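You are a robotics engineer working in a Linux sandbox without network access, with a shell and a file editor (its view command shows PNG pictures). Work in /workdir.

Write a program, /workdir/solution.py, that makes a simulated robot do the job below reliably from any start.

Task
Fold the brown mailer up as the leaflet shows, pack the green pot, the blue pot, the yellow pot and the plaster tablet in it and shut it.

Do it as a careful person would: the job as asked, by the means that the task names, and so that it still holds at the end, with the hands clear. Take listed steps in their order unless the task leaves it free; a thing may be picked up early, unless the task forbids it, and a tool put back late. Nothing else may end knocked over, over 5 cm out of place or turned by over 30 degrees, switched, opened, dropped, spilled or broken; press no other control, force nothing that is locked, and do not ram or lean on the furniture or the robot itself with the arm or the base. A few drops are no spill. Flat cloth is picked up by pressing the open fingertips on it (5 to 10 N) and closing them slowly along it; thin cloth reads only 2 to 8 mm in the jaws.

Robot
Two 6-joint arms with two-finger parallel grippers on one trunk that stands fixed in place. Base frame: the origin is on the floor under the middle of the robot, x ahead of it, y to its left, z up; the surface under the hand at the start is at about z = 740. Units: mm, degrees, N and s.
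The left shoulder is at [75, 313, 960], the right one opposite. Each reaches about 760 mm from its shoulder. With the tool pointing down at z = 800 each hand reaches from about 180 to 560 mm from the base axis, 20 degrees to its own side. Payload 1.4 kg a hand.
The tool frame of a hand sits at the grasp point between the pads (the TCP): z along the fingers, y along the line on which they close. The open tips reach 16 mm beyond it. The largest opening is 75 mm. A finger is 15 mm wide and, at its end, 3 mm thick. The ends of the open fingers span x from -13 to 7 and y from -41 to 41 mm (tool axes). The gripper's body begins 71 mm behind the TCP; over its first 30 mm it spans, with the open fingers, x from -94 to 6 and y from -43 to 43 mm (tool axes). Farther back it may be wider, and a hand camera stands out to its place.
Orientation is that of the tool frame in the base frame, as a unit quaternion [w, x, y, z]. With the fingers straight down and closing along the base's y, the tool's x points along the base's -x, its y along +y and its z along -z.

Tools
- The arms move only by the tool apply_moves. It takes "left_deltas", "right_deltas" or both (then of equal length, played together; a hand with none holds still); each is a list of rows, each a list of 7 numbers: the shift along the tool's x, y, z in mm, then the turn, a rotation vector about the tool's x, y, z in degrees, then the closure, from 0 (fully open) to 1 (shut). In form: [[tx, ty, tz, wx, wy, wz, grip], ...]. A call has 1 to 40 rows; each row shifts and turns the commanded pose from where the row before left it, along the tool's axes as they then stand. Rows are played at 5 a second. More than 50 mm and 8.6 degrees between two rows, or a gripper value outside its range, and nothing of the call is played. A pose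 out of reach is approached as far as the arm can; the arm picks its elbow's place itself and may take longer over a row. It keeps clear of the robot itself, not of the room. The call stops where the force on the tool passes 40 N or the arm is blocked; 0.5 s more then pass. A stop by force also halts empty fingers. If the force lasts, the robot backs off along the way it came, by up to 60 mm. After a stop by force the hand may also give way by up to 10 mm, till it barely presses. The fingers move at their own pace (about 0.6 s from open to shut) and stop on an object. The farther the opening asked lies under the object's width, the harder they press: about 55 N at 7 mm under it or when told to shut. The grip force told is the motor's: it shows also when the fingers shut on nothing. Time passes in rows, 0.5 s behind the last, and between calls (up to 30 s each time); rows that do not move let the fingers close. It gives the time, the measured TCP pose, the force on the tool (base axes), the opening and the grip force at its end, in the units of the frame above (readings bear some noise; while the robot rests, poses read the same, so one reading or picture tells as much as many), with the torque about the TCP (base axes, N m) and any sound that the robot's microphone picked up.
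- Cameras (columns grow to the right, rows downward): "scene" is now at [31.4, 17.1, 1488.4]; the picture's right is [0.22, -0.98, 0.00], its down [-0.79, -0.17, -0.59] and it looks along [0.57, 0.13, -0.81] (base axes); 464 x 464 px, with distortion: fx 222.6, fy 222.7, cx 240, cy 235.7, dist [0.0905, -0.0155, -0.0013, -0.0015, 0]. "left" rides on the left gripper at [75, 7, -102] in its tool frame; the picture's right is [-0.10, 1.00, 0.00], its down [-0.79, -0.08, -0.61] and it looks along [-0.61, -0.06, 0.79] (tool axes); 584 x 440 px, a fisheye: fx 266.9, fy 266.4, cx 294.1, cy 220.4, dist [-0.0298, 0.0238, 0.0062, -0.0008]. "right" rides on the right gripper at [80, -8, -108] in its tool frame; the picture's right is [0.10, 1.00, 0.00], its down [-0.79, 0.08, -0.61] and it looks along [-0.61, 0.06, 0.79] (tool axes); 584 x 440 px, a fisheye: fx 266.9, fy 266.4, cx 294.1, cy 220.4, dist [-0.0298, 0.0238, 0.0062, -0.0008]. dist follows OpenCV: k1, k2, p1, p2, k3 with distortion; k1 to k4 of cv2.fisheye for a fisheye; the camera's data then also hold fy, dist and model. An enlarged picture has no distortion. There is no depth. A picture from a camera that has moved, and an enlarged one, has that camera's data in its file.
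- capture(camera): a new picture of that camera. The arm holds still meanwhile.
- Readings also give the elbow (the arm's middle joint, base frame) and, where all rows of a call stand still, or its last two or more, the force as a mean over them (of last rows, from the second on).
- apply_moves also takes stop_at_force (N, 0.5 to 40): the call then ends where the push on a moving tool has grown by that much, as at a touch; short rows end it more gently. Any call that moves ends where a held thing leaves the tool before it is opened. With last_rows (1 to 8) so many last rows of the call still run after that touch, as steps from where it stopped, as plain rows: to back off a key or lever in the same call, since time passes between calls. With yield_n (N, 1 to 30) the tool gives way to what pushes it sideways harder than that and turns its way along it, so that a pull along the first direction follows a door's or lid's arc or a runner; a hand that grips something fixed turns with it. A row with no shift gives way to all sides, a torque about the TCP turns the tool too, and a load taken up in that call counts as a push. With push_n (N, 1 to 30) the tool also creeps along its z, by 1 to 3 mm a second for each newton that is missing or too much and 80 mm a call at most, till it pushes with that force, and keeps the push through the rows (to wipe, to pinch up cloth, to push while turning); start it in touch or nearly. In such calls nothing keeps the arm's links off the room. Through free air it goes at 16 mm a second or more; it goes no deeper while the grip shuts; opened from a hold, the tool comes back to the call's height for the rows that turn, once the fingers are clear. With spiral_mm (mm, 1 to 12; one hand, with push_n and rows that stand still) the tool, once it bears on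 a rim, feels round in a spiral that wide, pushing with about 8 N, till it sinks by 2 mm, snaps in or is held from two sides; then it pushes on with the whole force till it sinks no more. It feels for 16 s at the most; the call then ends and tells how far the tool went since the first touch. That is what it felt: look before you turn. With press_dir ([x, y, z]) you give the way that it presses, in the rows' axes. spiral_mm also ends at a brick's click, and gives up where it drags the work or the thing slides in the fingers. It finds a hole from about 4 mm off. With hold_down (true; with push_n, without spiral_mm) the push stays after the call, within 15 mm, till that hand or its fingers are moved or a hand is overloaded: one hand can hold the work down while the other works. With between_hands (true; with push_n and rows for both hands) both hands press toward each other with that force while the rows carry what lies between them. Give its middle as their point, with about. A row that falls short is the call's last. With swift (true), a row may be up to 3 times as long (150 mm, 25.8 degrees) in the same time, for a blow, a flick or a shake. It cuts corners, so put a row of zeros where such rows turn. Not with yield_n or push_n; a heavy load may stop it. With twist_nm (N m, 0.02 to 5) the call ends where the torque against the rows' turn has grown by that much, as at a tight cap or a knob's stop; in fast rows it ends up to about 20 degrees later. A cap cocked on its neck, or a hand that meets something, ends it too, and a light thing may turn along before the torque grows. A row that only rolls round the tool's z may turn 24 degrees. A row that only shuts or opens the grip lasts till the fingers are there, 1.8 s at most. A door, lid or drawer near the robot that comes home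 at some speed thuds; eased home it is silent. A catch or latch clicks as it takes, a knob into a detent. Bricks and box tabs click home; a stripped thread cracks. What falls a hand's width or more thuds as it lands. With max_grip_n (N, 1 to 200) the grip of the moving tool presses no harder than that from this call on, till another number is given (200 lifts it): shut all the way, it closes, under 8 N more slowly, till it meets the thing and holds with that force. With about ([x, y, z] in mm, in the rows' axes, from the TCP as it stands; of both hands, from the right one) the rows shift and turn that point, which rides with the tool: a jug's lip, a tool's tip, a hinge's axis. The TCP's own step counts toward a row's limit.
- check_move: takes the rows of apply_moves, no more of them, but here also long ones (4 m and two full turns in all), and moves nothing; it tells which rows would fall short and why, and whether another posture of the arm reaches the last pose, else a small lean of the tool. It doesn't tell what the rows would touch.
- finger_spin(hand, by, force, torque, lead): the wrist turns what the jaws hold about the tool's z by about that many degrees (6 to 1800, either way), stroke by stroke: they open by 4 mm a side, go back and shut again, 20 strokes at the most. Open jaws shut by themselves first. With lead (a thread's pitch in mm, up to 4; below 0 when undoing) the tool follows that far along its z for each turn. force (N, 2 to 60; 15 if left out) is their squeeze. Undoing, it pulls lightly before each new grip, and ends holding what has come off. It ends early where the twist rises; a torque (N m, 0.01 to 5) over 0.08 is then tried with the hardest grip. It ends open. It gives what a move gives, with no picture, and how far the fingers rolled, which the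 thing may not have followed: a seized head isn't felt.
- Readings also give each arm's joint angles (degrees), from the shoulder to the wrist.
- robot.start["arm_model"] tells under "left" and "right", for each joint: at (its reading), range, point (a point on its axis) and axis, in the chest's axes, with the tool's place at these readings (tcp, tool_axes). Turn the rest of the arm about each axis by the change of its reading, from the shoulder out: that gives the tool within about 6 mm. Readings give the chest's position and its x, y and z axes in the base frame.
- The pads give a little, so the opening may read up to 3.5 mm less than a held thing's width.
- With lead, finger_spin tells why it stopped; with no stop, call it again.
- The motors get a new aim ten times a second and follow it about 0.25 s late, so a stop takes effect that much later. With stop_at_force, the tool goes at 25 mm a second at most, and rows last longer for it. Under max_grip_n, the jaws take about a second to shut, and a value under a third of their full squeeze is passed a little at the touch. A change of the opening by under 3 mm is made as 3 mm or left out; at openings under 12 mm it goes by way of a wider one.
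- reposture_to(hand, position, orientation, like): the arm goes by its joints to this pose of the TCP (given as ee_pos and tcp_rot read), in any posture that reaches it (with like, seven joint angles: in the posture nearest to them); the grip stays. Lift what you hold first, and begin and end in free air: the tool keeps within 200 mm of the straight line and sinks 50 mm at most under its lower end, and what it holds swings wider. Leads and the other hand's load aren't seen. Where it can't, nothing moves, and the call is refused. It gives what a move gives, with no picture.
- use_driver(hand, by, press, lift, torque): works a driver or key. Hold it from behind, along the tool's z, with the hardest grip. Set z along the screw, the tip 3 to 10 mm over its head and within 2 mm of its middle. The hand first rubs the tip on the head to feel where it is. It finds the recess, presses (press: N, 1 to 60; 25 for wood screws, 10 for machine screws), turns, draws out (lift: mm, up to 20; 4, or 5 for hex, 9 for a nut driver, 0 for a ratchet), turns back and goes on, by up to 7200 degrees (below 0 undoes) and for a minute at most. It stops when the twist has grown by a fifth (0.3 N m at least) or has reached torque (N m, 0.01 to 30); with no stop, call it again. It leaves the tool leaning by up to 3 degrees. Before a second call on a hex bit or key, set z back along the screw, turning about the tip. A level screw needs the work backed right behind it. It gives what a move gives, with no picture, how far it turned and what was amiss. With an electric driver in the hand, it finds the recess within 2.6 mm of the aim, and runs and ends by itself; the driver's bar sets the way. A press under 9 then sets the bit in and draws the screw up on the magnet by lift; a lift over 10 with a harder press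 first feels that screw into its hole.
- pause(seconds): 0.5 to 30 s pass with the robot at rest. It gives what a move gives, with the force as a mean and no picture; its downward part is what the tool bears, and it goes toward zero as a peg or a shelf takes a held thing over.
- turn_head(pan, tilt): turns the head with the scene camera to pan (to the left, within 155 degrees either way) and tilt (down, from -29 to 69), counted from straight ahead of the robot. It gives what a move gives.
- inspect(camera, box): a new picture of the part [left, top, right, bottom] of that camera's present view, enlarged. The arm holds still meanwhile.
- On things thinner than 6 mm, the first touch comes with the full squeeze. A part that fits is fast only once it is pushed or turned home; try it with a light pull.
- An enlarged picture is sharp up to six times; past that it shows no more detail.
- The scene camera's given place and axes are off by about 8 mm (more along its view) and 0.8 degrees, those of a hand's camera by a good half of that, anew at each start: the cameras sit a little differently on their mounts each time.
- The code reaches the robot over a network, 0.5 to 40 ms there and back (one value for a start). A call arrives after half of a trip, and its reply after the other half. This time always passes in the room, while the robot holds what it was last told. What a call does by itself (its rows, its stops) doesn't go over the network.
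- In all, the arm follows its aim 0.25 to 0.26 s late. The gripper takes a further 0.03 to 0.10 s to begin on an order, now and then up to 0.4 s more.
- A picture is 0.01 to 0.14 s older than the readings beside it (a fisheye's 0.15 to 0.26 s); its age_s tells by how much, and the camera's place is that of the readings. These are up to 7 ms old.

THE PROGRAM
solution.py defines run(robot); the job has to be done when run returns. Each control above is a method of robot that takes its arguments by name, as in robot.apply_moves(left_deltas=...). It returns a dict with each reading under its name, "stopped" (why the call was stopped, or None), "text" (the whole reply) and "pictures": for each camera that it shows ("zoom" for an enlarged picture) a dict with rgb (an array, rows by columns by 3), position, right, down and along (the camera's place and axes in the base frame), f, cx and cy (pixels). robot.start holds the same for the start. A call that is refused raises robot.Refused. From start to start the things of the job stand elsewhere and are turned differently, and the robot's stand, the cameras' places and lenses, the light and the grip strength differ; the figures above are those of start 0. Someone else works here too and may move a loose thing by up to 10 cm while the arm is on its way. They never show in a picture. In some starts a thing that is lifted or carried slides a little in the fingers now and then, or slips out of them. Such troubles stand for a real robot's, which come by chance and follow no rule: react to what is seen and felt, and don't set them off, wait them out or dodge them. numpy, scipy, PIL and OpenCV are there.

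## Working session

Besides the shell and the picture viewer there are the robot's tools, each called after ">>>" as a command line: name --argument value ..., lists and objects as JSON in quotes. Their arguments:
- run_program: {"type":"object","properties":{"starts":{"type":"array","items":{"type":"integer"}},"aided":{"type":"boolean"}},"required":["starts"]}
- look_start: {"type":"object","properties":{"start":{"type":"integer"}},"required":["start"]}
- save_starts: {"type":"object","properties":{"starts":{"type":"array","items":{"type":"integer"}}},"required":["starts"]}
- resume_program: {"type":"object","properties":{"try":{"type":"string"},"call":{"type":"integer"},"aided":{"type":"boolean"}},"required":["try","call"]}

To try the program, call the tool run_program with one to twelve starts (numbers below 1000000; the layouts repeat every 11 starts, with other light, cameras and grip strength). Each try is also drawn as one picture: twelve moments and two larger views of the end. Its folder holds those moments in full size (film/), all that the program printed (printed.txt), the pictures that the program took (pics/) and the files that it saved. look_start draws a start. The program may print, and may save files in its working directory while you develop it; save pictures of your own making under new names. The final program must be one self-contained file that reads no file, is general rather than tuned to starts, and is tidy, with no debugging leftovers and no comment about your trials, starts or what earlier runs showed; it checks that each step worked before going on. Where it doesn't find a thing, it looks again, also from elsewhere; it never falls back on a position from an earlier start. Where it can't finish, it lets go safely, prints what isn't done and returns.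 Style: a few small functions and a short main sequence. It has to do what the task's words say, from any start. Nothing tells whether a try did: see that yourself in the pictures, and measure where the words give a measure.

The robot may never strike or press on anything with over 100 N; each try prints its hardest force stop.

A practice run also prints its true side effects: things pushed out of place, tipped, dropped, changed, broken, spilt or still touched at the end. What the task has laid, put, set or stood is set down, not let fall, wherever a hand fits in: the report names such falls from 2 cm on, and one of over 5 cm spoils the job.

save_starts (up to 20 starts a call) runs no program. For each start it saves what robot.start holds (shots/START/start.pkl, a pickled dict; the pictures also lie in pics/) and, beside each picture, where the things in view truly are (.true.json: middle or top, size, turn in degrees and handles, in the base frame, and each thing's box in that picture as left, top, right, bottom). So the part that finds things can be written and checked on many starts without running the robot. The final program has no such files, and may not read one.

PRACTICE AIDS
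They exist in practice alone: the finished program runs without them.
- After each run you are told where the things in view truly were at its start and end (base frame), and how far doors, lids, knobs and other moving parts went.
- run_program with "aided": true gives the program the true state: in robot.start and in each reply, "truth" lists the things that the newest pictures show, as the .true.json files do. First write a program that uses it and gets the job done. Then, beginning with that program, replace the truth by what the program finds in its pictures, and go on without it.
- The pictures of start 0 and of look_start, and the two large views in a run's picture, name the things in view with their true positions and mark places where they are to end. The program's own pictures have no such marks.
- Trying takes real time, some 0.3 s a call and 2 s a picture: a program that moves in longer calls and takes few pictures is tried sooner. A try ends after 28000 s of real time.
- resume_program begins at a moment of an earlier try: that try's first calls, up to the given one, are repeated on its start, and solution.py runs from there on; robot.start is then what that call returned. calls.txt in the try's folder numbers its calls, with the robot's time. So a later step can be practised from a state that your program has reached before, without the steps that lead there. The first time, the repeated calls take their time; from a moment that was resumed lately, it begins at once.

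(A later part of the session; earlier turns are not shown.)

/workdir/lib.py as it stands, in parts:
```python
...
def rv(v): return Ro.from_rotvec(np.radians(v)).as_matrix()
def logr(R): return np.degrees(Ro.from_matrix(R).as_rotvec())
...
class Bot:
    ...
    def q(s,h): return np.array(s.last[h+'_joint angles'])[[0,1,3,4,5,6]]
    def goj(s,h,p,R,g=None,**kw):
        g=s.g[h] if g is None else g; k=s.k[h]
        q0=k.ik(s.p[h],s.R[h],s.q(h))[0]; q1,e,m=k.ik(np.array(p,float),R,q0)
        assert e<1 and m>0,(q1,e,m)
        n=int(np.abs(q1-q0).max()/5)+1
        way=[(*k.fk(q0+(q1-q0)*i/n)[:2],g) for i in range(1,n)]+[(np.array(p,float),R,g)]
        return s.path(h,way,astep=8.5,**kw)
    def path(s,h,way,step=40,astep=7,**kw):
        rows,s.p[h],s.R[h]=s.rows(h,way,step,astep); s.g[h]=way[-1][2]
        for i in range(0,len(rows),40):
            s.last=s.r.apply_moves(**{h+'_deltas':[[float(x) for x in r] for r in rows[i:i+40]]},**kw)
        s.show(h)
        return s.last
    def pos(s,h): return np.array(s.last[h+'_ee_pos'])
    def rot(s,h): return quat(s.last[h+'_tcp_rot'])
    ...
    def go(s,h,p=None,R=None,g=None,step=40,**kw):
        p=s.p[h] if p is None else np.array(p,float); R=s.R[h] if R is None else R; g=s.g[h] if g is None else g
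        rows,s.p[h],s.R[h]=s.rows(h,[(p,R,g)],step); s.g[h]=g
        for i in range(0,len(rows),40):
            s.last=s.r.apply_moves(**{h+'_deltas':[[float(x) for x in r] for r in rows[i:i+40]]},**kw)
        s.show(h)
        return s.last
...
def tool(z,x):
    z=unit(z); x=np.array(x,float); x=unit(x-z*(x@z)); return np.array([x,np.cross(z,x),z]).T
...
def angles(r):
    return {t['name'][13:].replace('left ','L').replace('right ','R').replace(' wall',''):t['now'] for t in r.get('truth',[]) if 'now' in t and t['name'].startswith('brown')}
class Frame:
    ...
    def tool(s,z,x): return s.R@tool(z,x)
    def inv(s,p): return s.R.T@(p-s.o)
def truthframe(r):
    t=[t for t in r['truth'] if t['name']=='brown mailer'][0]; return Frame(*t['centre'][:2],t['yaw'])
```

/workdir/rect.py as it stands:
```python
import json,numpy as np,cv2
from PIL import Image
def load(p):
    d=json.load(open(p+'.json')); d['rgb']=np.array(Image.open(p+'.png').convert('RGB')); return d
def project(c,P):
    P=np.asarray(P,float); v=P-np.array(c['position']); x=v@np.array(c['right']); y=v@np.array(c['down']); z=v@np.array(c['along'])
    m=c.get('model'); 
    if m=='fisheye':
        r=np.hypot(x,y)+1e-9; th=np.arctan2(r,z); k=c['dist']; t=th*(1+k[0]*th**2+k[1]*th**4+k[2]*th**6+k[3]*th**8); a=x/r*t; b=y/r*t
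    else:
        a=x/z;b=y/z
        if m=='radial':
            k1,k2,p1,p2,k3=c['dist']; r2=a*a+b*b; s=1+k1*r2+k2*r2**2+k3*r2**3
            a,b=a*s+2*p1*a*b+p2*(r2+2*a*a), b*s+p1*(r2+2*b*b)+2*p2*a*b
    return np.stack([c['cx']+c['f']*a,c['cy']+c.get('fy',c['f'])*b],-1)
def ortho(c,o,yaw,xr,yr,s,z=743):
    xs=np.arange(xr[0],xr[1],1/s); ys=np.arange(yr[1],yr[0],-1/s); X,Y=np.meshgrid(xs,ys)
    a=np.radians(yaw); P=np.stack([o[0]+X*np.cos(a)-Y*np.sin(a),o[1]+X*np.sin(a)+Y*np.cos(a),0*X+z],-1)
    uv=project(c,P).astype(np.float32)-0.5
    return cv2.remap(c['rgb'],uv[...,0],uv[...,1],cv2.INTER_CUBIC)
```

>>> run_program --starts '[0]' --aided true

```text
start 0: the program ran to its end; ended at 47 s after 54 calls; force stops 1, the hardest at 40 N; side effects: post box is still touched; picture: runs/011_start0/film.png
truly, at the start (base frame, mm): brown mailer middle [416.0, 61.0, 741.0], turned -94.0 degrees; green pot middle [593.0, 257.0, 754.0], turned 108.0 degrees; brown mailer inside top [420.0, 60.0, 743.0], turned -94.0 degrees; blue pot middle [528.0, 335.0, 754.0], turned 101.0 degrees; yellow pot middle [586.0, -125.0, 754.0], turned 15.0 degrees; plaster tablet middle [559.0, -211.0, 750.0], turned -95.0 degrees; tall blue weir middle [500.0, -400.0, 784.0], turned -90.0 degrees; middle yellow weir middle [500.0, -440.0, 779.0], turned -90.0 degrees; trap lid middle [388.0, -595.0, 753.0], turned -90.0 degrees; low green weir middle [500.0, -360.0, 774.0], turned -90.0 degrees; trap tank middle [570.0, -609.0, 792.0], turned -90.0 degrees; brown mailer left inner wall middle [428.0, 246.0, 741.0], turned to 0.0 degrees (shut 90.0, open 0.0); brown mailer right inner wall middle [404.0, -125.0, 741.0], turned to 0.0 degrees (shut 90.0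, open 0.0); brown mailer left wall top middle [426.0, 218.0, 741.0], turned to 0.0 degrees (shut 90.0, open 0.0); plate middle [680.0, 690.0, 831.0], turned 90.0 degrees; brown mailer left front ear middle [351.0, 186.0, 741.0], turned to -0.0 degrees (shut 90.0, open 0.0)
truly, at the end (base frame, mm): brown mailer middle [416.0, 61.0, 742.0], turned -94.0 degrees; green pot middle [593.0, 257.0, 754.0], turned 108.0 degrees; brown mailer inside top [420.0, 61.0, 743.0], turned -94.0 degrees; yellow pot middle [586.0, -125.0, 754.0], turned 15.0 degrees; plaster tablet middle [559.0, -211.0, 750.0], turned -95.0 degrees; brown mailer left outer wall middle [425.0, 190.0, 742.0], turned to 0.1 degrees (shut 90.0, open 0.0); brown mailer left front ear middle [351.0, 187.0, 742.0], turned to 0.1 degrees (shut 90.0, open 0.0); brown mailer front wall middle [342.0, 66.0, 742.0], turned to 0.1 degrees (shut 90.0, open 0.0); brown mailer left wall top middle [427.0, 219.0, 742.0], turned to -0.0 degrees (shut 90.0, open 0.0); brown mailer left back ear middle [497.0, 177.0, 742.0], turned to 0.0 degrees (shut 90.0, open 0.0); brown mailer back wall middle [491.0, 56.0, 742.0], turned to 0.0 degrees (shut 90.0, open 0.0); brown mailer left inner wall middle [428.0, 247.0, 742.0], turned to -0.0 degrees (shut 90.0, open 0.0); brown mailer right inner wall middle [404.0, -124.0, 742.0], turned to -0.5 degrees (shut 90.0, open 0.0); brown mailer right wall top middle [406.0, -96.0, 742.0], turned to 0.5 degrees (shut 90.0, open 0.0); brown mailer left lid wing middle [571.0, 161.0, 742.0], turned to 0.0 degrees (shut 90.0, open 0.0); brown mailer right outer wall middle [407.0, -68.0, 741.0], turned to -0.0 degrees (shut 90.0, open 0.0)
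truly, parts that move: brown mailer left inner wall turns from 90 (shut) to 0 (open) degrees: 0 at the start, 0 to 0 on the way, -0 at the end; brown mailer right inner wall turns from 90 (shut) to 0 (open) degrees: 0 at the start, -1.3 to 10.2 on the way, -0.5 at the end; brown mailer left wall top turns from 90 (shut) to 0 (open) degrees: 0 at the start, 0 to 0 on the way, -0 at the end; brown mailer left front ear turns from 90 (shut) to 0 (open) degrees: -0 at the start, -0 to 0.1 on the way, 0.1 at the end; brown mailer left outer wall turns from 90 (shut) to 0 (open) degrees: -0 at the start, -0 to 0.1 on the way, 0.1 at the end; brown mailer front wall turns from 90 (shut) to 0 (open) degrees: 0 at the start, 0 to 0.1 on the way, 0.1 at the end; brown mailer left back ear turns from 90 (shut) to 0 (open) degrees: 0 at the start, 0 to 0 on the way, 0 at the end; brown mailer back wall turns from 90 (shut) to 0 (open) degrees: -0 at the start, -0 to -0 on the way, 0 at the end
0.9, 0.1, None] 
[ 89.6 -25.   90.5] tip [ 91.2 -24.   93.2] F [ 5.3 -4.4  0.9] M [0. 0.] [0.9, 0.1, None] 
[ 76.7 -25.   86.4] tip [ 78.3 -23.9  89.3] F [ 6.1 -6.8 -0.6] M [0. 0.] [0.9, 0.1, None] 
[150 -25 130] tip [147.6 -22.6 127.3] F [-3.5  6.4  1.6] M [0. 0.] [0.9, 0.1, None] 
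[220 -25 130] tip [220.5 -25.1 128. ] F [-3.1  5.2  0.2] M [0. 0.] [0.9, 0.1, -1.3] 
[224 -25 -12] tip [222.9 -21.7  -0.6] F [0.4 0.5 7.2] M [0. 0.] [0.9, 0.1, -1.3] 
tilt 5
[210.  -25.  -12.6] tip [220.8 -22.3  -0.6] F [ 5.1 -4.5  6.8] M [0. 0.] [0.9, 0.1, -1.3] 
[192.  -25.  -12.6] tip [211.9 -22.6  -0.7] F [ 9.  -6.6  6.9] M [0. 0.] [-0.0, 0.8, -0.7] 
[180.  -25.  -12.6] tip [202.3 -22.6  -0.5] F [ 8.1 -4.5  6.2] M [0. 0.] [-0.0, 0.8, -0.7] 
[180.  -25.   -0.6] tip [202.2 -22.4   0.3] F [ 5.4 -0.   0.9] M [0. 0.] [-0.0, 0.9, -0.6] 
[178.8 -25.   15.4] tip [202.5 -22.6   5.6] F [ 4.3  1.5 -3.7] M [0. 0.] [1.5, 1.7, 0.1] 
[175.4 -25.   30.9] tip [199.6 -22.2  23.6] F [ 6.   1.  -2.6] M [0. 0.] [5.8, 7.6, 5.7] 
[169.7 -25.   45.4] tip [187.3 -27.3  38.7] F [ 1.4  1.4 -2.1] M [0. 0.] [0.1, 0.4, -0.6] 
[150 -25 130] tip [156.7 -25.2 122.1] F [ 1.4 -1.4 -2.7] M [0. 0.] [0.1, 0.4, None] 
[220 -25 130] tip [221.2 -23.6 127.3] F [-4.1  7.7  0.5] M [0. 0.] [0.1, 0.4, -0.6] 
[224 -25 -12] tip [224.1 -21.2   1.2] F [-0.6 -0.4 -0.4] M [0. 0.] [0.1, 0.4, -0.6] stopped in row 2 (right hand): the force on the tool passed its limit at 40 N (the readings are from after the stop); the commanded pose is now the measured one
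tilt 22
[210.  -25.  -10.8] tip [212.  -24.1   3.1] F [ 3.5 -5.4  0.5] M [0. 0.] [0.1, 0.4, -0.6] 
[192.  -25.  -10.8] tip [192.8 -24.2   4.9] F [ 2.  -2.5  1.5] M [0. 0.] [0.1, 0.4, -0.6] 
[180.  -25.  -10.8] tip [181.2 -22.9   4.3] F [ 1.8 -3.9  1.6] M [0. 0.] [-0.0, 0.5, -0.5] 
[180.  -25.    1.2] tip [183.3 -26.4   6.9] F [ 1.1 -2.1 -2.8] M [0. 0.] [-0.0, 0.5, -0.5] 
[178.8 -25.   17.2] tip [182.5 -25.4  22.7] F [-0.   3.2 -4. ] M [0. 0.] [-0.0, 0.5, -0.5] 
[175.4 -25.   32.7] tip [178.2 -26.5  37.8] F [ 1.3 -2.1 -4.6] M [0. 0.] [-0.0, 0.5, -0.5] 
[169.7 -25.   47.2] tip [172.3 -25.5  51.9] F [ 1.1 -1.4 -0.7] M [0. 0.] [-0.0, 0.5, -0.5] 
[150 -25 130] tip [152.  -25.9 133.9] F [ 1.8 -1.4 -3.9] M [0. 0.] [-0.0, 0.5, None] 
[220 -25 130] tip [219.1 -20.3 138.4] F [-2.8  7.2  0.8] M [0. 0.] [None, 0.5, -0.5] 
{'Louter': 0.1, 'Lfront ear': 0.1, 'front': 0.1, 'Lwall top': -0.0, 'Lback ear': 0.0, 'back': 0.0, 'Linner': -0.0, 'Rinner': -0.5, 'Rwall top': 0.5, 'Llid wing': 0.0}
```

```bash
cd /workdir; head -14 runs/011_start0/printed.txt | cut -c1-110
```

```text
hold [-5.9, 3.3, 24.1] [-56.8 -22.3  16.2]
[224 -25 -12] tip [225.1 -19.5  -0.1] F [0.2 0.7 7.8] M [0. 0.] [0.0, -0.0, -0.0] 
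tilt 12
[210.  -25.  -12.1] tip [223.9 -19.8  -0.4] F [ 6.1 -4.4  6.2] M [0. 0.] [0.0, -0.0, -0.0] 
[192.  -25.  -12.1] tip [218.7 -20.5  -0.7] F [ 8.2 -4.8  6.9] M [0. 0.] [0.0, -0.0, -0.0] 
[180.  -25.  -12.1] tip [211.3 -21.5  -0.4] F [ 9.  -2.1  6.4] M [0. 0.] [0.0, -0.0, -0.0] 
[180.  -25.   -0.1] tip [202.8 -24.1   0.5] F [ 6.  -1.9  0.3] M [0. 0.] [0.0, -0.0, -0.0] 
[178.8 -25.   15.9] tip [202.8 -23.8   4.9] F [ 3.8  1.8 -3.7] M [0. 0.] [1.8, 0.1, -0.0] 
[175.4 -25.   31.4] tip [200.2 -24.1  22.7] F [ 4.5  1.1 -3.6] M [0. 0.] [6.1, 5.9, 5.3] 
[169.7 -25.   45.9] tip [194.7 -23.9  38.2] F [ 5.2  1.2 -2. ] M [0. 0.] [10.1, 11.0, 10.2] 
[162.  -25.   59.1] tip [175.1 -29.9  51.9] F [ 0.3 -0.2 -2.2] M [0. 0.] [0.9, 0.1, -1.3] 
[152.5 -25.   70.4] tip [158.8 -25.6  62.6] F [ 0.1  0.5 -2.3] M [0. 0.] [0.9, 0.1, -1.3] 
[141.5 -25.   79.6] tip [146.6 -25.4  73.9] F [ 1.3 -1.9 -2.8] M [0. 0.] [0.9, 0.1, -1.3] 
[129.3 -25.   86.4] tip [132.7 -23.1  87.2] F [ 4.4 -5.3 -0.2] M [0. 0.] [0.9, 0.1, None] 
```

```bash
cd /workdir
cat > solution.py <<'EOF'
import sys,os; sys.path.insert(0,'/workdir')
from lib import *
def run(robot):
    b=Bot(robot); b.show=lambda h:None
    M=truthframe(robot.start)
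    RL=M.tool([0,0,-1],[0,-1,0])
    b.goj('left',M(0,-25,80),RL,g=1); r=b.go('left',M(0,-25,3-55)-RL[:,2]*16,step=12)
    def RR(tilt,roll): return M.R@rv([0,tilt,0])@rv([roll,0,0])@tool([0,0,-1],[0,-1,0])
    tip=np.array([1,-37.5,16])
    def T(p,tilt,roll,step=15):
        R=RR(tilt,roll); r=b.go('right',M(*p)-R@tip,R,step=step); t=M.inv(b.pos('right')+b.rot('right')@tip); a=angles(r)
        return t,f"{t[0]:.0f},{t[2]:.0f}:{[round(a.get(k,-99)) for k in('Router','Rwall top','Rinner')]}"+(' STOP' if r['stopped'] else '')
    print((RR(12,0)@tip))
    b.goj('right',M(225,-25,50)-RR(12,0)@tip,RR(12,0),g=0)
    for t0,pen,roll,t1 in ((2,30,0,0),(12,30,25,45),(12,30,-25,45),(12,45,0,12)):
        T((225,-25,40),t0,0); M=truthframe(robot.inspect(camera='right',box=[100,60,400,286]))
        z0=T((220,-25,-8),t0,0)[0][2]; log=[T((210-pen,-25,z0-8),t0,0)[1]]
        for a,tl,ro in ((6,t0,0),(12,t0,roll/2),(16,t0,roll),(24,(t0+t1)/2,roll),(32,t1,roll),(45,t1,roll),(60,t1,roll),(75,t1,roll)):
            log.append(T((103+(107-pen)*np.cos(np.radians(a)),-25,z0+(107-pen*.5)*np.sin(np.radians(a))),tl,ro)[1])
        print(t0,pen,roll,t1,' '.join(log))
        T((150,-25,130),t1,0,40);print('  rest',T((230,-25,130),t0,0,40)[1])
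        if sum(angles(b.last).values())>8: break
    robot.capture(camera='right')
EOF
python3 dry.py 0 2>&1 | tail -8; python3 -c "
from lib import *
print(rv([0,12,0])@tool([0,0,-1],[0,-1,0]))"
```

```text
!! call 43 {'gap': 16}
!! call 53 {'gap': 17}
!! call 54 {'gap': 10}
!! call 55 {'gap': 1}
!! call 56 {'gap': -10}
!! call 57 {'gap': -23}
!! call 58 {'gap': -1}
calls 60 time 62
[[ 0.  -1.  -0.2]
 [-1.   0.   0. ]
 [ 0.   0.2 -1. ]]
```

```bash
cd /workdir; sed -i "s/M(0,-25,/M(-80,-25,/g" solution.py; python3 dry.py 0 2>&1 | tail -8
```

```text
calls 60 time 62
```

>>> run_program --starts '[0]' --aided true

```text
start 0: the program ran to its end; ended at 36 s after 32 calls; force stops 0; side effects: post box is still touched; picture: runs/012_start0/film.png
truly, at the start (base frame, mm): brown mailer middle [416.0, 61.0, 741.0], turned -94.0 degrees; green pot middle [593.0, 257.0, 754.0], turned 108.0 degrees; brown mailer inside top [420.0, 60.0, 743.0], turned -94.0 degrees; blue pot middle [528.0, 335.0, 754.0], turned 101.0 degrees; yellow pot middle [586.0, -125.0, 754.0], turned 15.0 degrees; plaster tablet middle [559.0, -211.0, 750.0], turned -95.0 degrees; tall blue weir middle [500.0, -400.0, 784.0], turned -90.0 degrees; middle yellow weir middle [500.0, -440.0, 779.0], turned -90.0 degrees; trap lid middle [388.0, -595.0, 753.0], turned -90.0 degrees; low green weir middle [500.0, -360.0, 774.0], turned -90.0 degrees; trap tank middle [570.0, -609.0, 792.0], turned -90.0 degrees; brown mailer left inner wall middle [428.0, 246.0, 741.0], turned to 0.0 degrees (shut 90.0, open 0.0); brown mailer right inner wall middle [404.0, -125.0, 741.0], turned to 0.0 degrees (shut 90.0, open 0.0); brown mailer left wall top middle [426.0,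 218.0, 741.0], turned to 0.0 degrees (shut 90.0, open 0.0); plate middle [680.0, 690.0, 831.0], turned 90.0 degrees; brown mailer left front ear middle [351.0, 186.0, 741.0], turned to -0.0 degrees (shut 90.0, open 0.0)
truly, at the end (base frame, mm): brown mailer middle [416.0, 61.0, 741.0], turned -94.0 degrees; green pot middle [593.0, 257.0, 754.0], turned 108.0 degrees; brown mailer inside top [420.0, 60.0, 743.0], turned -94.0 degrees; yellow pot middle [586.0, -125.0, 754.0], turned 15.0 degrees; plaster tablet middle [559.0, -211.0, 750.0], turned -95.0 degrees; brown mailer left outer wall middle [424.0, 189.0, 742.0], turned to 0.1 degrees (shut 90.0, open 0.0); brown mailer left front ear middle [351.0, 186.0, 742.0], turned to 0.1 degrees (shut 90.0, open 0.0); brown mailer left wall top middle [426.0, 218.0, 742.0], turned to -0.0 degrees (shut 90.0, open 0.0); brown mailer front wall middle [342.0, 66.0, 742.0], turned to 0.1 degrees (shut 90.0, open 0.0); brown mailer left back ear middle [497.0, 176.0, 742.0], turned to 0.0 degrees (shut 90.0, open 0.0); brown mailer left inner wall middle [428.0, 246.0, 742.0], turned to -0.0 degrees (shut 90.0, open 0.0); brown mailer right inner wall middle [404.0, -116.0, 779.0], turned to 0.8 degrees (shut 90.0, open 0.0); brown mailer back wall middle [490.0, 56.0, 742.0], turned to -0.0 degrees (shut 90.0, open 0.0); brown mailer right wall top middle [406.0, -91.0, 766.0], turned to 0.6 degrees (shut 90.0, open 0.0); brown mailer right outer wall middle [407.0, -65.0, 753.0], turned to 26.7 degrees (shut 90.0, open 0.0); brown mailer left lid wing middle [571.0, 161.0, 741.0], turned to 0.0 degrees (shut 90.0, open 0.0)
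truly, parts that move: brown mailer left inner wall turns from 90 (shut) to 0 (open) degrees: 0 at the start, 0 to 0 on the way, -0 at the end; brown mailer right inner wall turns from 90 (shut) to 0 (open) degrees: 0 at the start, 0 to 12.6 on the way, 0.8 at the end; brown mailer left wall top turns from 90 (shut) to 0 (open) degrees: 0 at the start, 0 to 0 on the way, -0 at the end; brown mailer left front ear turns from 90 (shut) to 0 (open) degrees: -0 at the start, -0 to 0.1 on the way, 0.1 at the end; brown mailer left outer wall turns from 90 (shut) to 0 (open) degrees: -0 at the start, -0 to 0.1 on the way, 0.1 at the end; brown mailer front wall turns from 90 (shut) to 0 (open) degrees: 0 at the start, 0 to 0.1 on the way, 0.1 at the end; brown mailer left back ear turns from 90 (shut) to 0 (open) degrees: 0 at the start, 0 to 0 on the way, 0 at the end; brown mailer back wall turns from 90 (shut) to 0 (open) degrees: -0 at the start, -0 to -0 on the way, -0 at the end
[ -3.3 -33.2 -23.4]
2 30 0 0 202,3:[0, 2, 1] 202,5:[0, 2, 2] 197,10:[1, 1, 1] 185,18:[1, 1, 1] 179,30:[1, 1, 1] 172,42:[1, 1, 1] 161,57:[1, 1, 1] 143,79:[1, 1, 1] 124,91:[1, 1, -99]
  rest 231,127:[1, 1, 1]
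12 30 25 45 204,0:[1, 1, 1] 202,3:[2, 1, 1] 200,14:[5, 4, 4] 198,21:[8, 6, 6] 194,29:[9, 9, 8] 185,39:[12, 14, 13] 169,54:[27, 11, 10] 151,69:[46, 8, 6] 132,78:[62, 6, 5]
  rest 231,132:[27, 1, 1]
```

```bash
cd /workdir
cat > solution.py <<'EOF'
import sys,os; sys.path.insert(0,'/workdir')
from lib import *
def run(robot):
    b=Bot(robot); b.show=lambda h:None
    M=truthframe(robot.start)
    def RR(tilt,roll=0): return M.R@rv([0,tilt,0])@rv([roll,0,0])@tool([0,0,-1],[0,-1,0])
    tip=np.array([1,0,16])
    def T(p,tilt,step=25):
        R=RR(tilt); r=b.go('right',M(*p)-R@tip,R,g=1,step=step); t=M.inv(b.pos('right')+b.rot('right')@tip); a=angles(r)
        return f"{t[0]:.0f},{t[2]:.0f} F{(M.R.T@r['right_ft_force'])[[0,2]]}:{[round(a.get(k,-99)) for k in('Router','Rwall top','Rinner')]}"+(' STOP' if r['stopped'] else '')
    def arc(a,r=85): return (103+r*np.cos(np.radians(a)),0,r*np.sin(np.radians(a)))
    T((240,0,100),50);T((235,0,25),58);T(arc(18),58)
    a0=20
    for top in (60,90,110,130,150,150,170):
        for a in range(a0,top+1,10): s=T(arc(a,85 if a<100 else 70),np.interp(a,[60,130],[58,15]))
        a0=max(20,top-70)
        for a in (top-25,top-50,a0): t=T(arc(a,85 if a<100 else 70),np.interp(a,[60,130],[58,15]))
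        print(top,s,'rest',t)
        if top==110: print('later',angles(robot.pause(seconds=20))['Router'])
    robot.capture(camera='right')
EOF
python3 dry.py 0 2>&1 | tail -8
```

```text
Traceback (most recent call last):
  File "/workdir/dry.py", line 58, in <module>
    with contextlib.redirect_stdout(out): runpy.run_path(sys.argv[2] if len(sys.argv)>2 else 'solution.py')['run'](f)
                                          ~~~~~~~~~~~~~~~~~~~~~~~~~~~~~~~~~~~~~~~~~~~~~~~~~~~~~~~~~~~~~~~~~~~~~~~~^^^
  File "solution.py", line 19, in run
    if top==110: print('later',angles(robot.pause(seconds=20))['Router'])
                               ~~~~~~~~~~~~~~~~~~~~~~~~~~~~~~~^^^^^^^^^^
KeyError: 'Router'
```

>>> resume_program --try "012_start0" --call 32 --aided true

```text
start 0: the program ran to its end; ended at 127 s after 87 calls; force stops 0; side effects: post box is still touched; post box right inner is still touched; picture: runs/013_start0/film.png
truly, at the start (base frame, mm): brown mailer middle [416.0, 61.0, 741.0], turned -94.0 degrees; green pot middle [593.0, 257.0, 754.0], turned 108.0 degrees; brown mailer inside top [420.0, 60.0, 743.0], turned -94.0 degrees; blue pot middle [528.0, 335.0, 754.0], turned 101.0 degrees; yellow pot middle [586.0, -125.0, 754.0], turned 15.0 degrees; plaster tablet middle [559.0, -211.0, 750.0], turned -95.0 degrees; tall blue weir middle [500.0, -400.0, 784.0], turned -90.0 degrees; middle yellow weir middle [500.0, -440.0, 779.0], turned -90.0 degrees; trap lid middle [388.0, -595.0, 753.0], turned -90.0 degrees; low green weir middle [500.0, -360.0, 774.0], turned -90.0 degrees; trap tank middle [570.0, -609.0, 792.0], turned -90.0 degrees; brown mailer left inner wall middle [428.0, 246.0, 741.0],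 turned to 0.0 degrees (shut 90.0, open 0.0); brown mailer right inner wall middle [404.0, -125.0, 741.0], turned to 0.0 degrees (shut 90.0, open 0.0); brown mailer left wall top middle [426.0, 218.0, 741.0], turned to 0.0 degrees (shut 90.0, open 0.0); plate middle [680.0, 690.0, 831.0], turned 90.0 degrees; brown mailer left front ear middle [351.0, 186.0, 741.0], turned to -0.0 degrees (shut 90.0, open 0.0)
truly, at the end (base frame, mm): brown mailer middle [416.0, 60.0, 741.0], turned -94.0 degrees; green pot middle [593.0, 257.0, 754.0], turned 108.0 degrees; brown mailer inside top [420.0, 60.0, 743.0], turned -94.0 degrees; yellow pot middle [586.0, -125.0, 754.0], turned 15.0 degrees; plaster tablet middle [559.0, -211.0, 750.0], turned -95.0 degrees; brown mailer right wall top middle [410.0, -35.0, 795.0], turned to 11.6 degrees (shut 90.0, open 0.0); brown mailer right inner wall middle [410.0, -26.0, 822.0], turned to 1.5 degrees (shut 90.0, open 0.0); brown mailer right outer wall middle [410.0, -40.0, 767.0], turned to 97.2 degrees (shut 90.0, open 0.0); brown mailer left outer wall middle [425.0, 189.0, 742.0], turned to 0.1 degrees (shut 90.0, open 0.0); brown mailer left front ear middle [351.0, 186.0, 742.0], turned to 0.1 degrees (shut 90.0, open 0.0); brown mailer left wall top middle [426.0, 218.0, 742.0], turned to -0.0 degrees (shut 90.0, open 0.0); brown mailer front wall middle [342.0, 65.0, 741.0], turned to 0.1 degrees (shut 90.0, open 0.0); brown mailer right front ear middle [335.0, -56.0, 742.0], turned to 0.0 degrees (shut 90.0, open 0.0); brown mailer right back ear middle [481.0, -65.0, 742.0], turned to -0.0 degrees (shut 90.0, open 0.0); brown mailer left back ear middle [497.0, 176.0, 742.0], turned to 0.0 degrees (shut 90.0, open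 0.0); brown mailer left inner wall middle [428.0, 246.0, 742.0], turned to -0.0 degrees (shut 90.0, open 0.0)
truly, parts that move: brown mailer left inner wall turns from 90 (shut) to 0 (open) degrees: 0 at the start, 0 to 0 on the way, -0 at the end; brown mailer right inner wall turns from 90 (shut) to 0 (open) degrees: 0 at the start, 0 to 12.6 on the way, 1.5 at the end; brown mailer left wall top turns from 90 (shut) to 0 (open) degrees: 0 at the start, 0 to 0 on the way, -0 at the end; brown mailer left front ear turns from 90 (shut) to 0 (open) degrees: -0 at the start, -0 to 0.1 on the way, 0.1 at the end; brown mailer left outer wall turns from 90 (shut) to 0 (open) degrees: -0 at the start, -0 to 0.1 on the way, 0.1 at the end; brown mailer front wall turns from 90 (shut) to 0 (open) degrees: 0 at the start, 0 to 0.1 on the way, 0.1 at the end; brown mailer left back ear turns from 90 (shut) to 0 (open) degrees: 0 at the start, 0 to 0 on the way, 0 at the end; brown mailer back wall turns from 90 (shut) to 0 (open) degrees: -0 at the start, -0 to -0 on the way, 0 at the end
60 149,67 F[ 0.9 -2.6]:[53, 3, 2] rest 186,19 F[ 1.1 -5.1]:[28, 1, 1]
90 109,75 F[ 3.1 -2. ]:[82, 4, 2] rest 182,28 F[-0.5  3. ]:[38, 1, 1]
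110 84,65 F[ 4.8 -0.3]:[103, 3, 2] rest 168,54 F[-0.8  0.8]:[49, 1, 1]
later 49.4
130 63,56 F[8.3 1. ]:[123, 2, 1] rest 144,77 F[-0.9  2.7]:[62, 1, 1]
150 47,42 F[9.4 2.9]:[141, 6, 2] rest 119,75 F[-2.5 -0.1]:[77, 2, 2]
150 47,42 F[5.9 2.7]:[141, 6, 2] rest 119,76 F[-1.1 -0.9]:[77, 2, 2]
170 43,35 F[9.9 9.6]:[143, 29, 5] rest 93,60 F[-2.7  0.2]:[97, 12, 2]
```

```bash
cd /workdir
python3 -c "
from rect import *
import pickle
out=[]
for i in range(11):
    c=pickle.load(open(f'shots/{i}/start.pkl','rb'))['pictures']['scene']
    o=ortho(c,(0,0),-90,(-600,560),(100,900),.38,740).copy()
    for x in range(200,900,100): cv2.line(o,(0,int((900-x)*.38)),(8,int((900-x)*.38)),(255,0,0),1); cv2.putText(o,str(x),(10,int((900-x)*.38)+4),0,.33,(255,255,0))
    for y in range(-400,601,200): cv2.putText(o,str(y),(int((600-y)*.38)-10,300),0,.33,(255,255,0)); cv2.line(o,(int((600-y)*.38),280),(int((600-y)*.38),290),(255,0,0),1)
    cv2.putText(o,str(i),(400,20),0,.7,(0,255,0),2); out.append(o)
c=pickle.load(open(f'shots/5/start.pkl','rb'))['pictures']['scene']
o=ortho(c,(0,0),-90,(-600,560),(-300,500),.38,919).copy()
for x in range(-200,500,100): cv2.line(o,(0,int((500-x)*.38)),(440,int((500-x)*.38)),(255,0,0),1); cv2.putText(o,str(x),(10,int((500-x)*.38)-2),0,.33,(255,255,0))
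out.append(o)
Image.fromarray(np.vstack([np.hstack(out[i:i+4]) for i in (0,4,8)])).save('m.png')"
```

```text
(no output)
```

View /workdir/m.png

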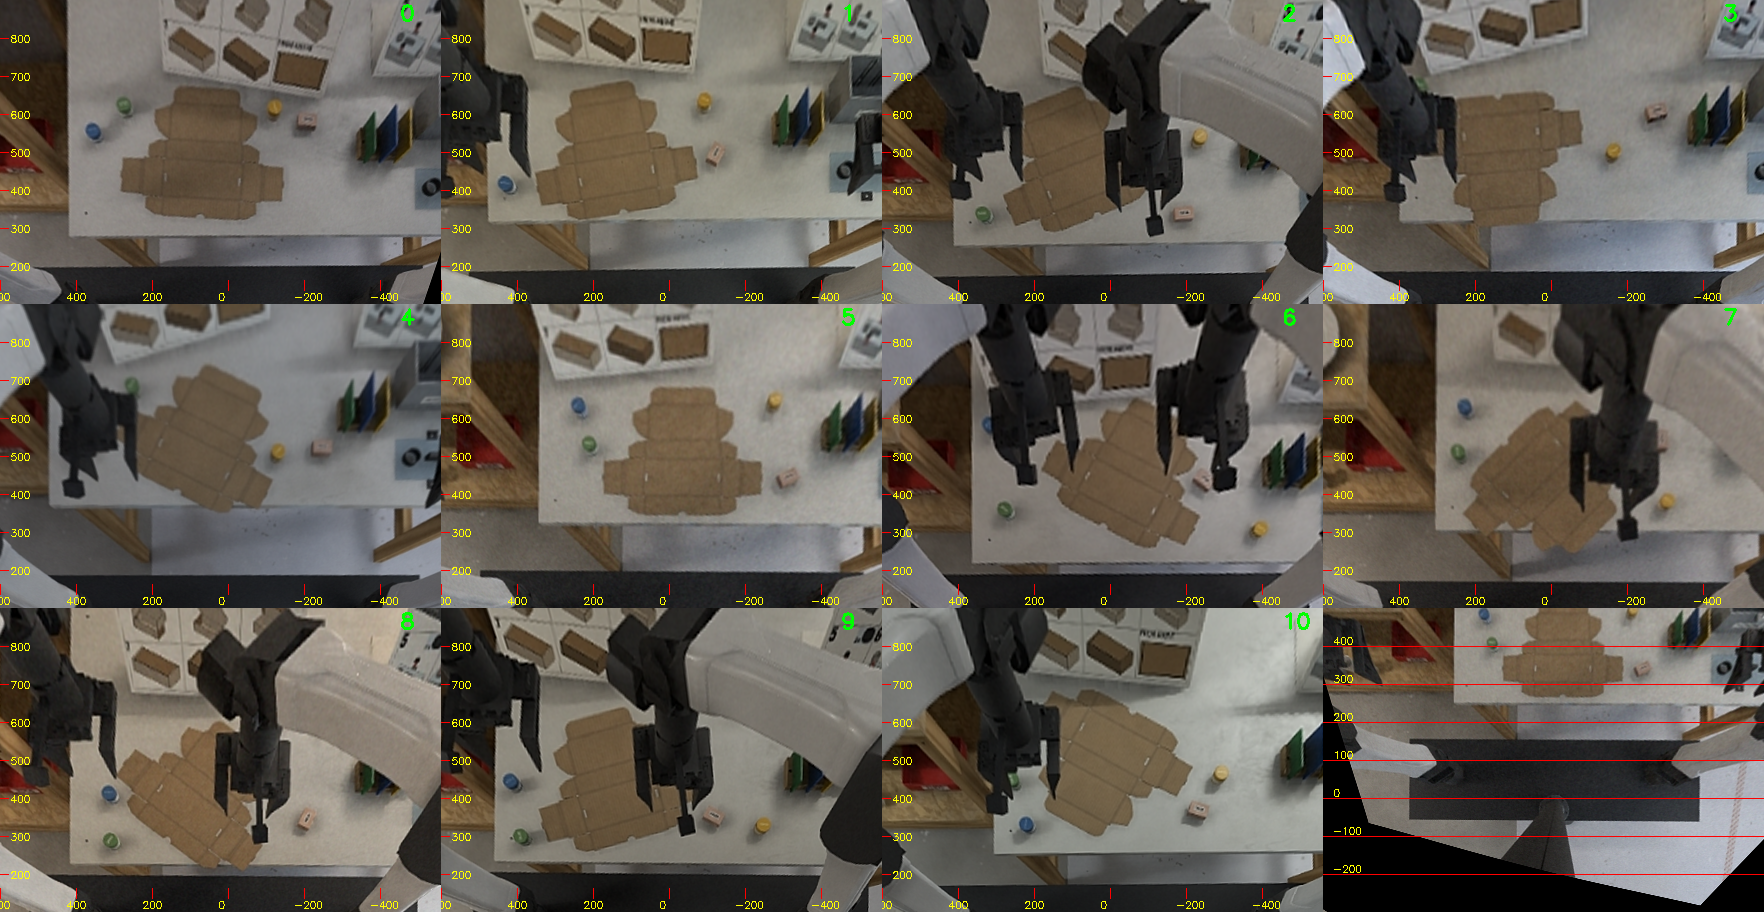

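```bash
cd /workdir
cat > dev.py <<'EOF'
from lib import *
import atexit
def sph(lean,az):
    "direction `lean` degrees off straight down, toward azimuth az in the mailer frame (0=+u, 90=+v)"
    l,a=np.radians([lean,az]); return np.array([np.sin(l)*np.cos(a),np.sin(l)*np.sin(a),-np.cos(l)])
class Dev(Bot):
    def __init__(s,robot):
        super().__init__(robot); s.M=truthframe(robot.start) if any(t['name']=='brown mailer' for t in robot.start['truth']) else None
        s.log=[]; s.side={'left':0,'right':0}; s.A={}
        for h in s.p: s.g[h]=float(np.clip(1-s.last[h+'_grip_width']/75,0,1))
    def show(s,h):
        l=s.last; s.log.append((h,s.p[h].copy(),s.R[h].copy(),s.q(h),l[h+'_ft_force'],l[h+'_wrist_torque'])); s.A.update(angles(l))
        if l['stopped']: print('STOP',l['stopped'][:150])
    def save(s): pickle.dump(s.log,open('log.pkl','wb'))
    def off(s,h,g=None): 
        g=s.g[h] if g is None else g
        return np.array([1,s.side[h]*37.5*(1-g),16])
    def tip(s,h): return s.M.inv(s.pos(h)+s.rot(h)@s.off(h))
    def pose(s,h,p,R,g):
        R=s.M.R@R; return s.M(*p)-R@s.off(h,g),R,g
    def J(s,h,p,R,g=None,**k):
        g=s.g[h] if g is None else g; return s.goj(h,*s.pose(h,p,R,g),**k)
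    def T(s,h,p,R=None,g=None,step=15,**k):
        g=s.g[h] if g is None else g; R=s.M.R.T@s.R[h] if R is None else R
        return s.path(h,[s.pose(h,p,R,g)],step=step,**k)
    def P(s,h,way,step=15,**k): return s.path(h,[s.pose(h,p,R,s.g[h] if g is None else g) for p,R,g in way],step=step,**k)
    def see(s,cam='scene',box=None):
        r=s.r.inspect(camera=cam,box=box) if box else s.r.capture(camera=cam); s.A.update(angles(r)); s.last=r if 'left_ee_pos' in r else s.last; return r
    def sync(s,r=None):
        try: s.M=truthframe(r or s.last)
        except IndexError: print('no truth frame')
    def st(s,h,*names):
        try: m=truthframe(s.last); d=s.M.inv(m.o); d[2]=logr(s.M.R.T@m.R)[2]
        except IndexError: d=None
        return f"tip{np.round(s.tip(h)).astype(int)} {[round(s.A.get(n,-99)) for n in names]}"+(f" moved{d}" if d is not None and np.abs(d).max()>1.5 else '')
EOF
cat > solution.py <<'EOF'
import sys,os; sys.path.insert(0,'/workdir')
from dev import *
def run(robot):
    b=Dev(robot); L,R='left','right'
    RL=tool(sph(15,0),[-1,0,0])
    b.J(L,(-10,30,70),RL,1); b.T(L,(-10,30,8)); b.T(L,(-8,30,-55))
    def RR(tilt,roll): return rv([tilt,0,0])@rv([0,roll,0])@tool([0,0,-1],[1,0,0])
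    b.side[R]=-np.sign(RR(12,0)[2,1])
    b.J(R,(40,-110,50),RR(12,0),0); b.see(R)
    b.T(R,(40,-110,-8)); z0=b.tip(R)[2]; pen=32
    b.T(R,(40,-100+pen,z0-8)); print(b.st(R,'front'))
    for z,v,tl,ro in ((8,-68,12,0),(18,-68,12,12),(22,-68,14,25),(28,-68,28,25),(34,-66,45,25)):
        b.T(R,(40,v,z0+z),RR(tl,ro)); print(b.st(R,'front'))
    b.see(R)
    for a in range(50,171,15):
        b.T(R,(40,-49-40*np.cos(np.radians(a)),2+40*np.sin(np.radians(a))),RR(np.interp(a,[90,150],[45,20]),25),.65); print(a,b.st(R,'front'))
    b.T(R,(40,-60,70)); b.T(R,(40,-110,90)); print(b.st(R,'front')); b.see(R)
    b.save()
EOF
python3 dry.py 0 2>&1 | tail -8
```

```text
!! call 18 {'gap': 2}
!! call 19 {'gap': 1}
!! call 20 {'gap': -5}
!! call 21 {'gap': -16}
!! call 22 {'gap': -21}
!! call 23 {'gap': -11}
!! call 24 {'gap': 19}
calls 25 time 28
```

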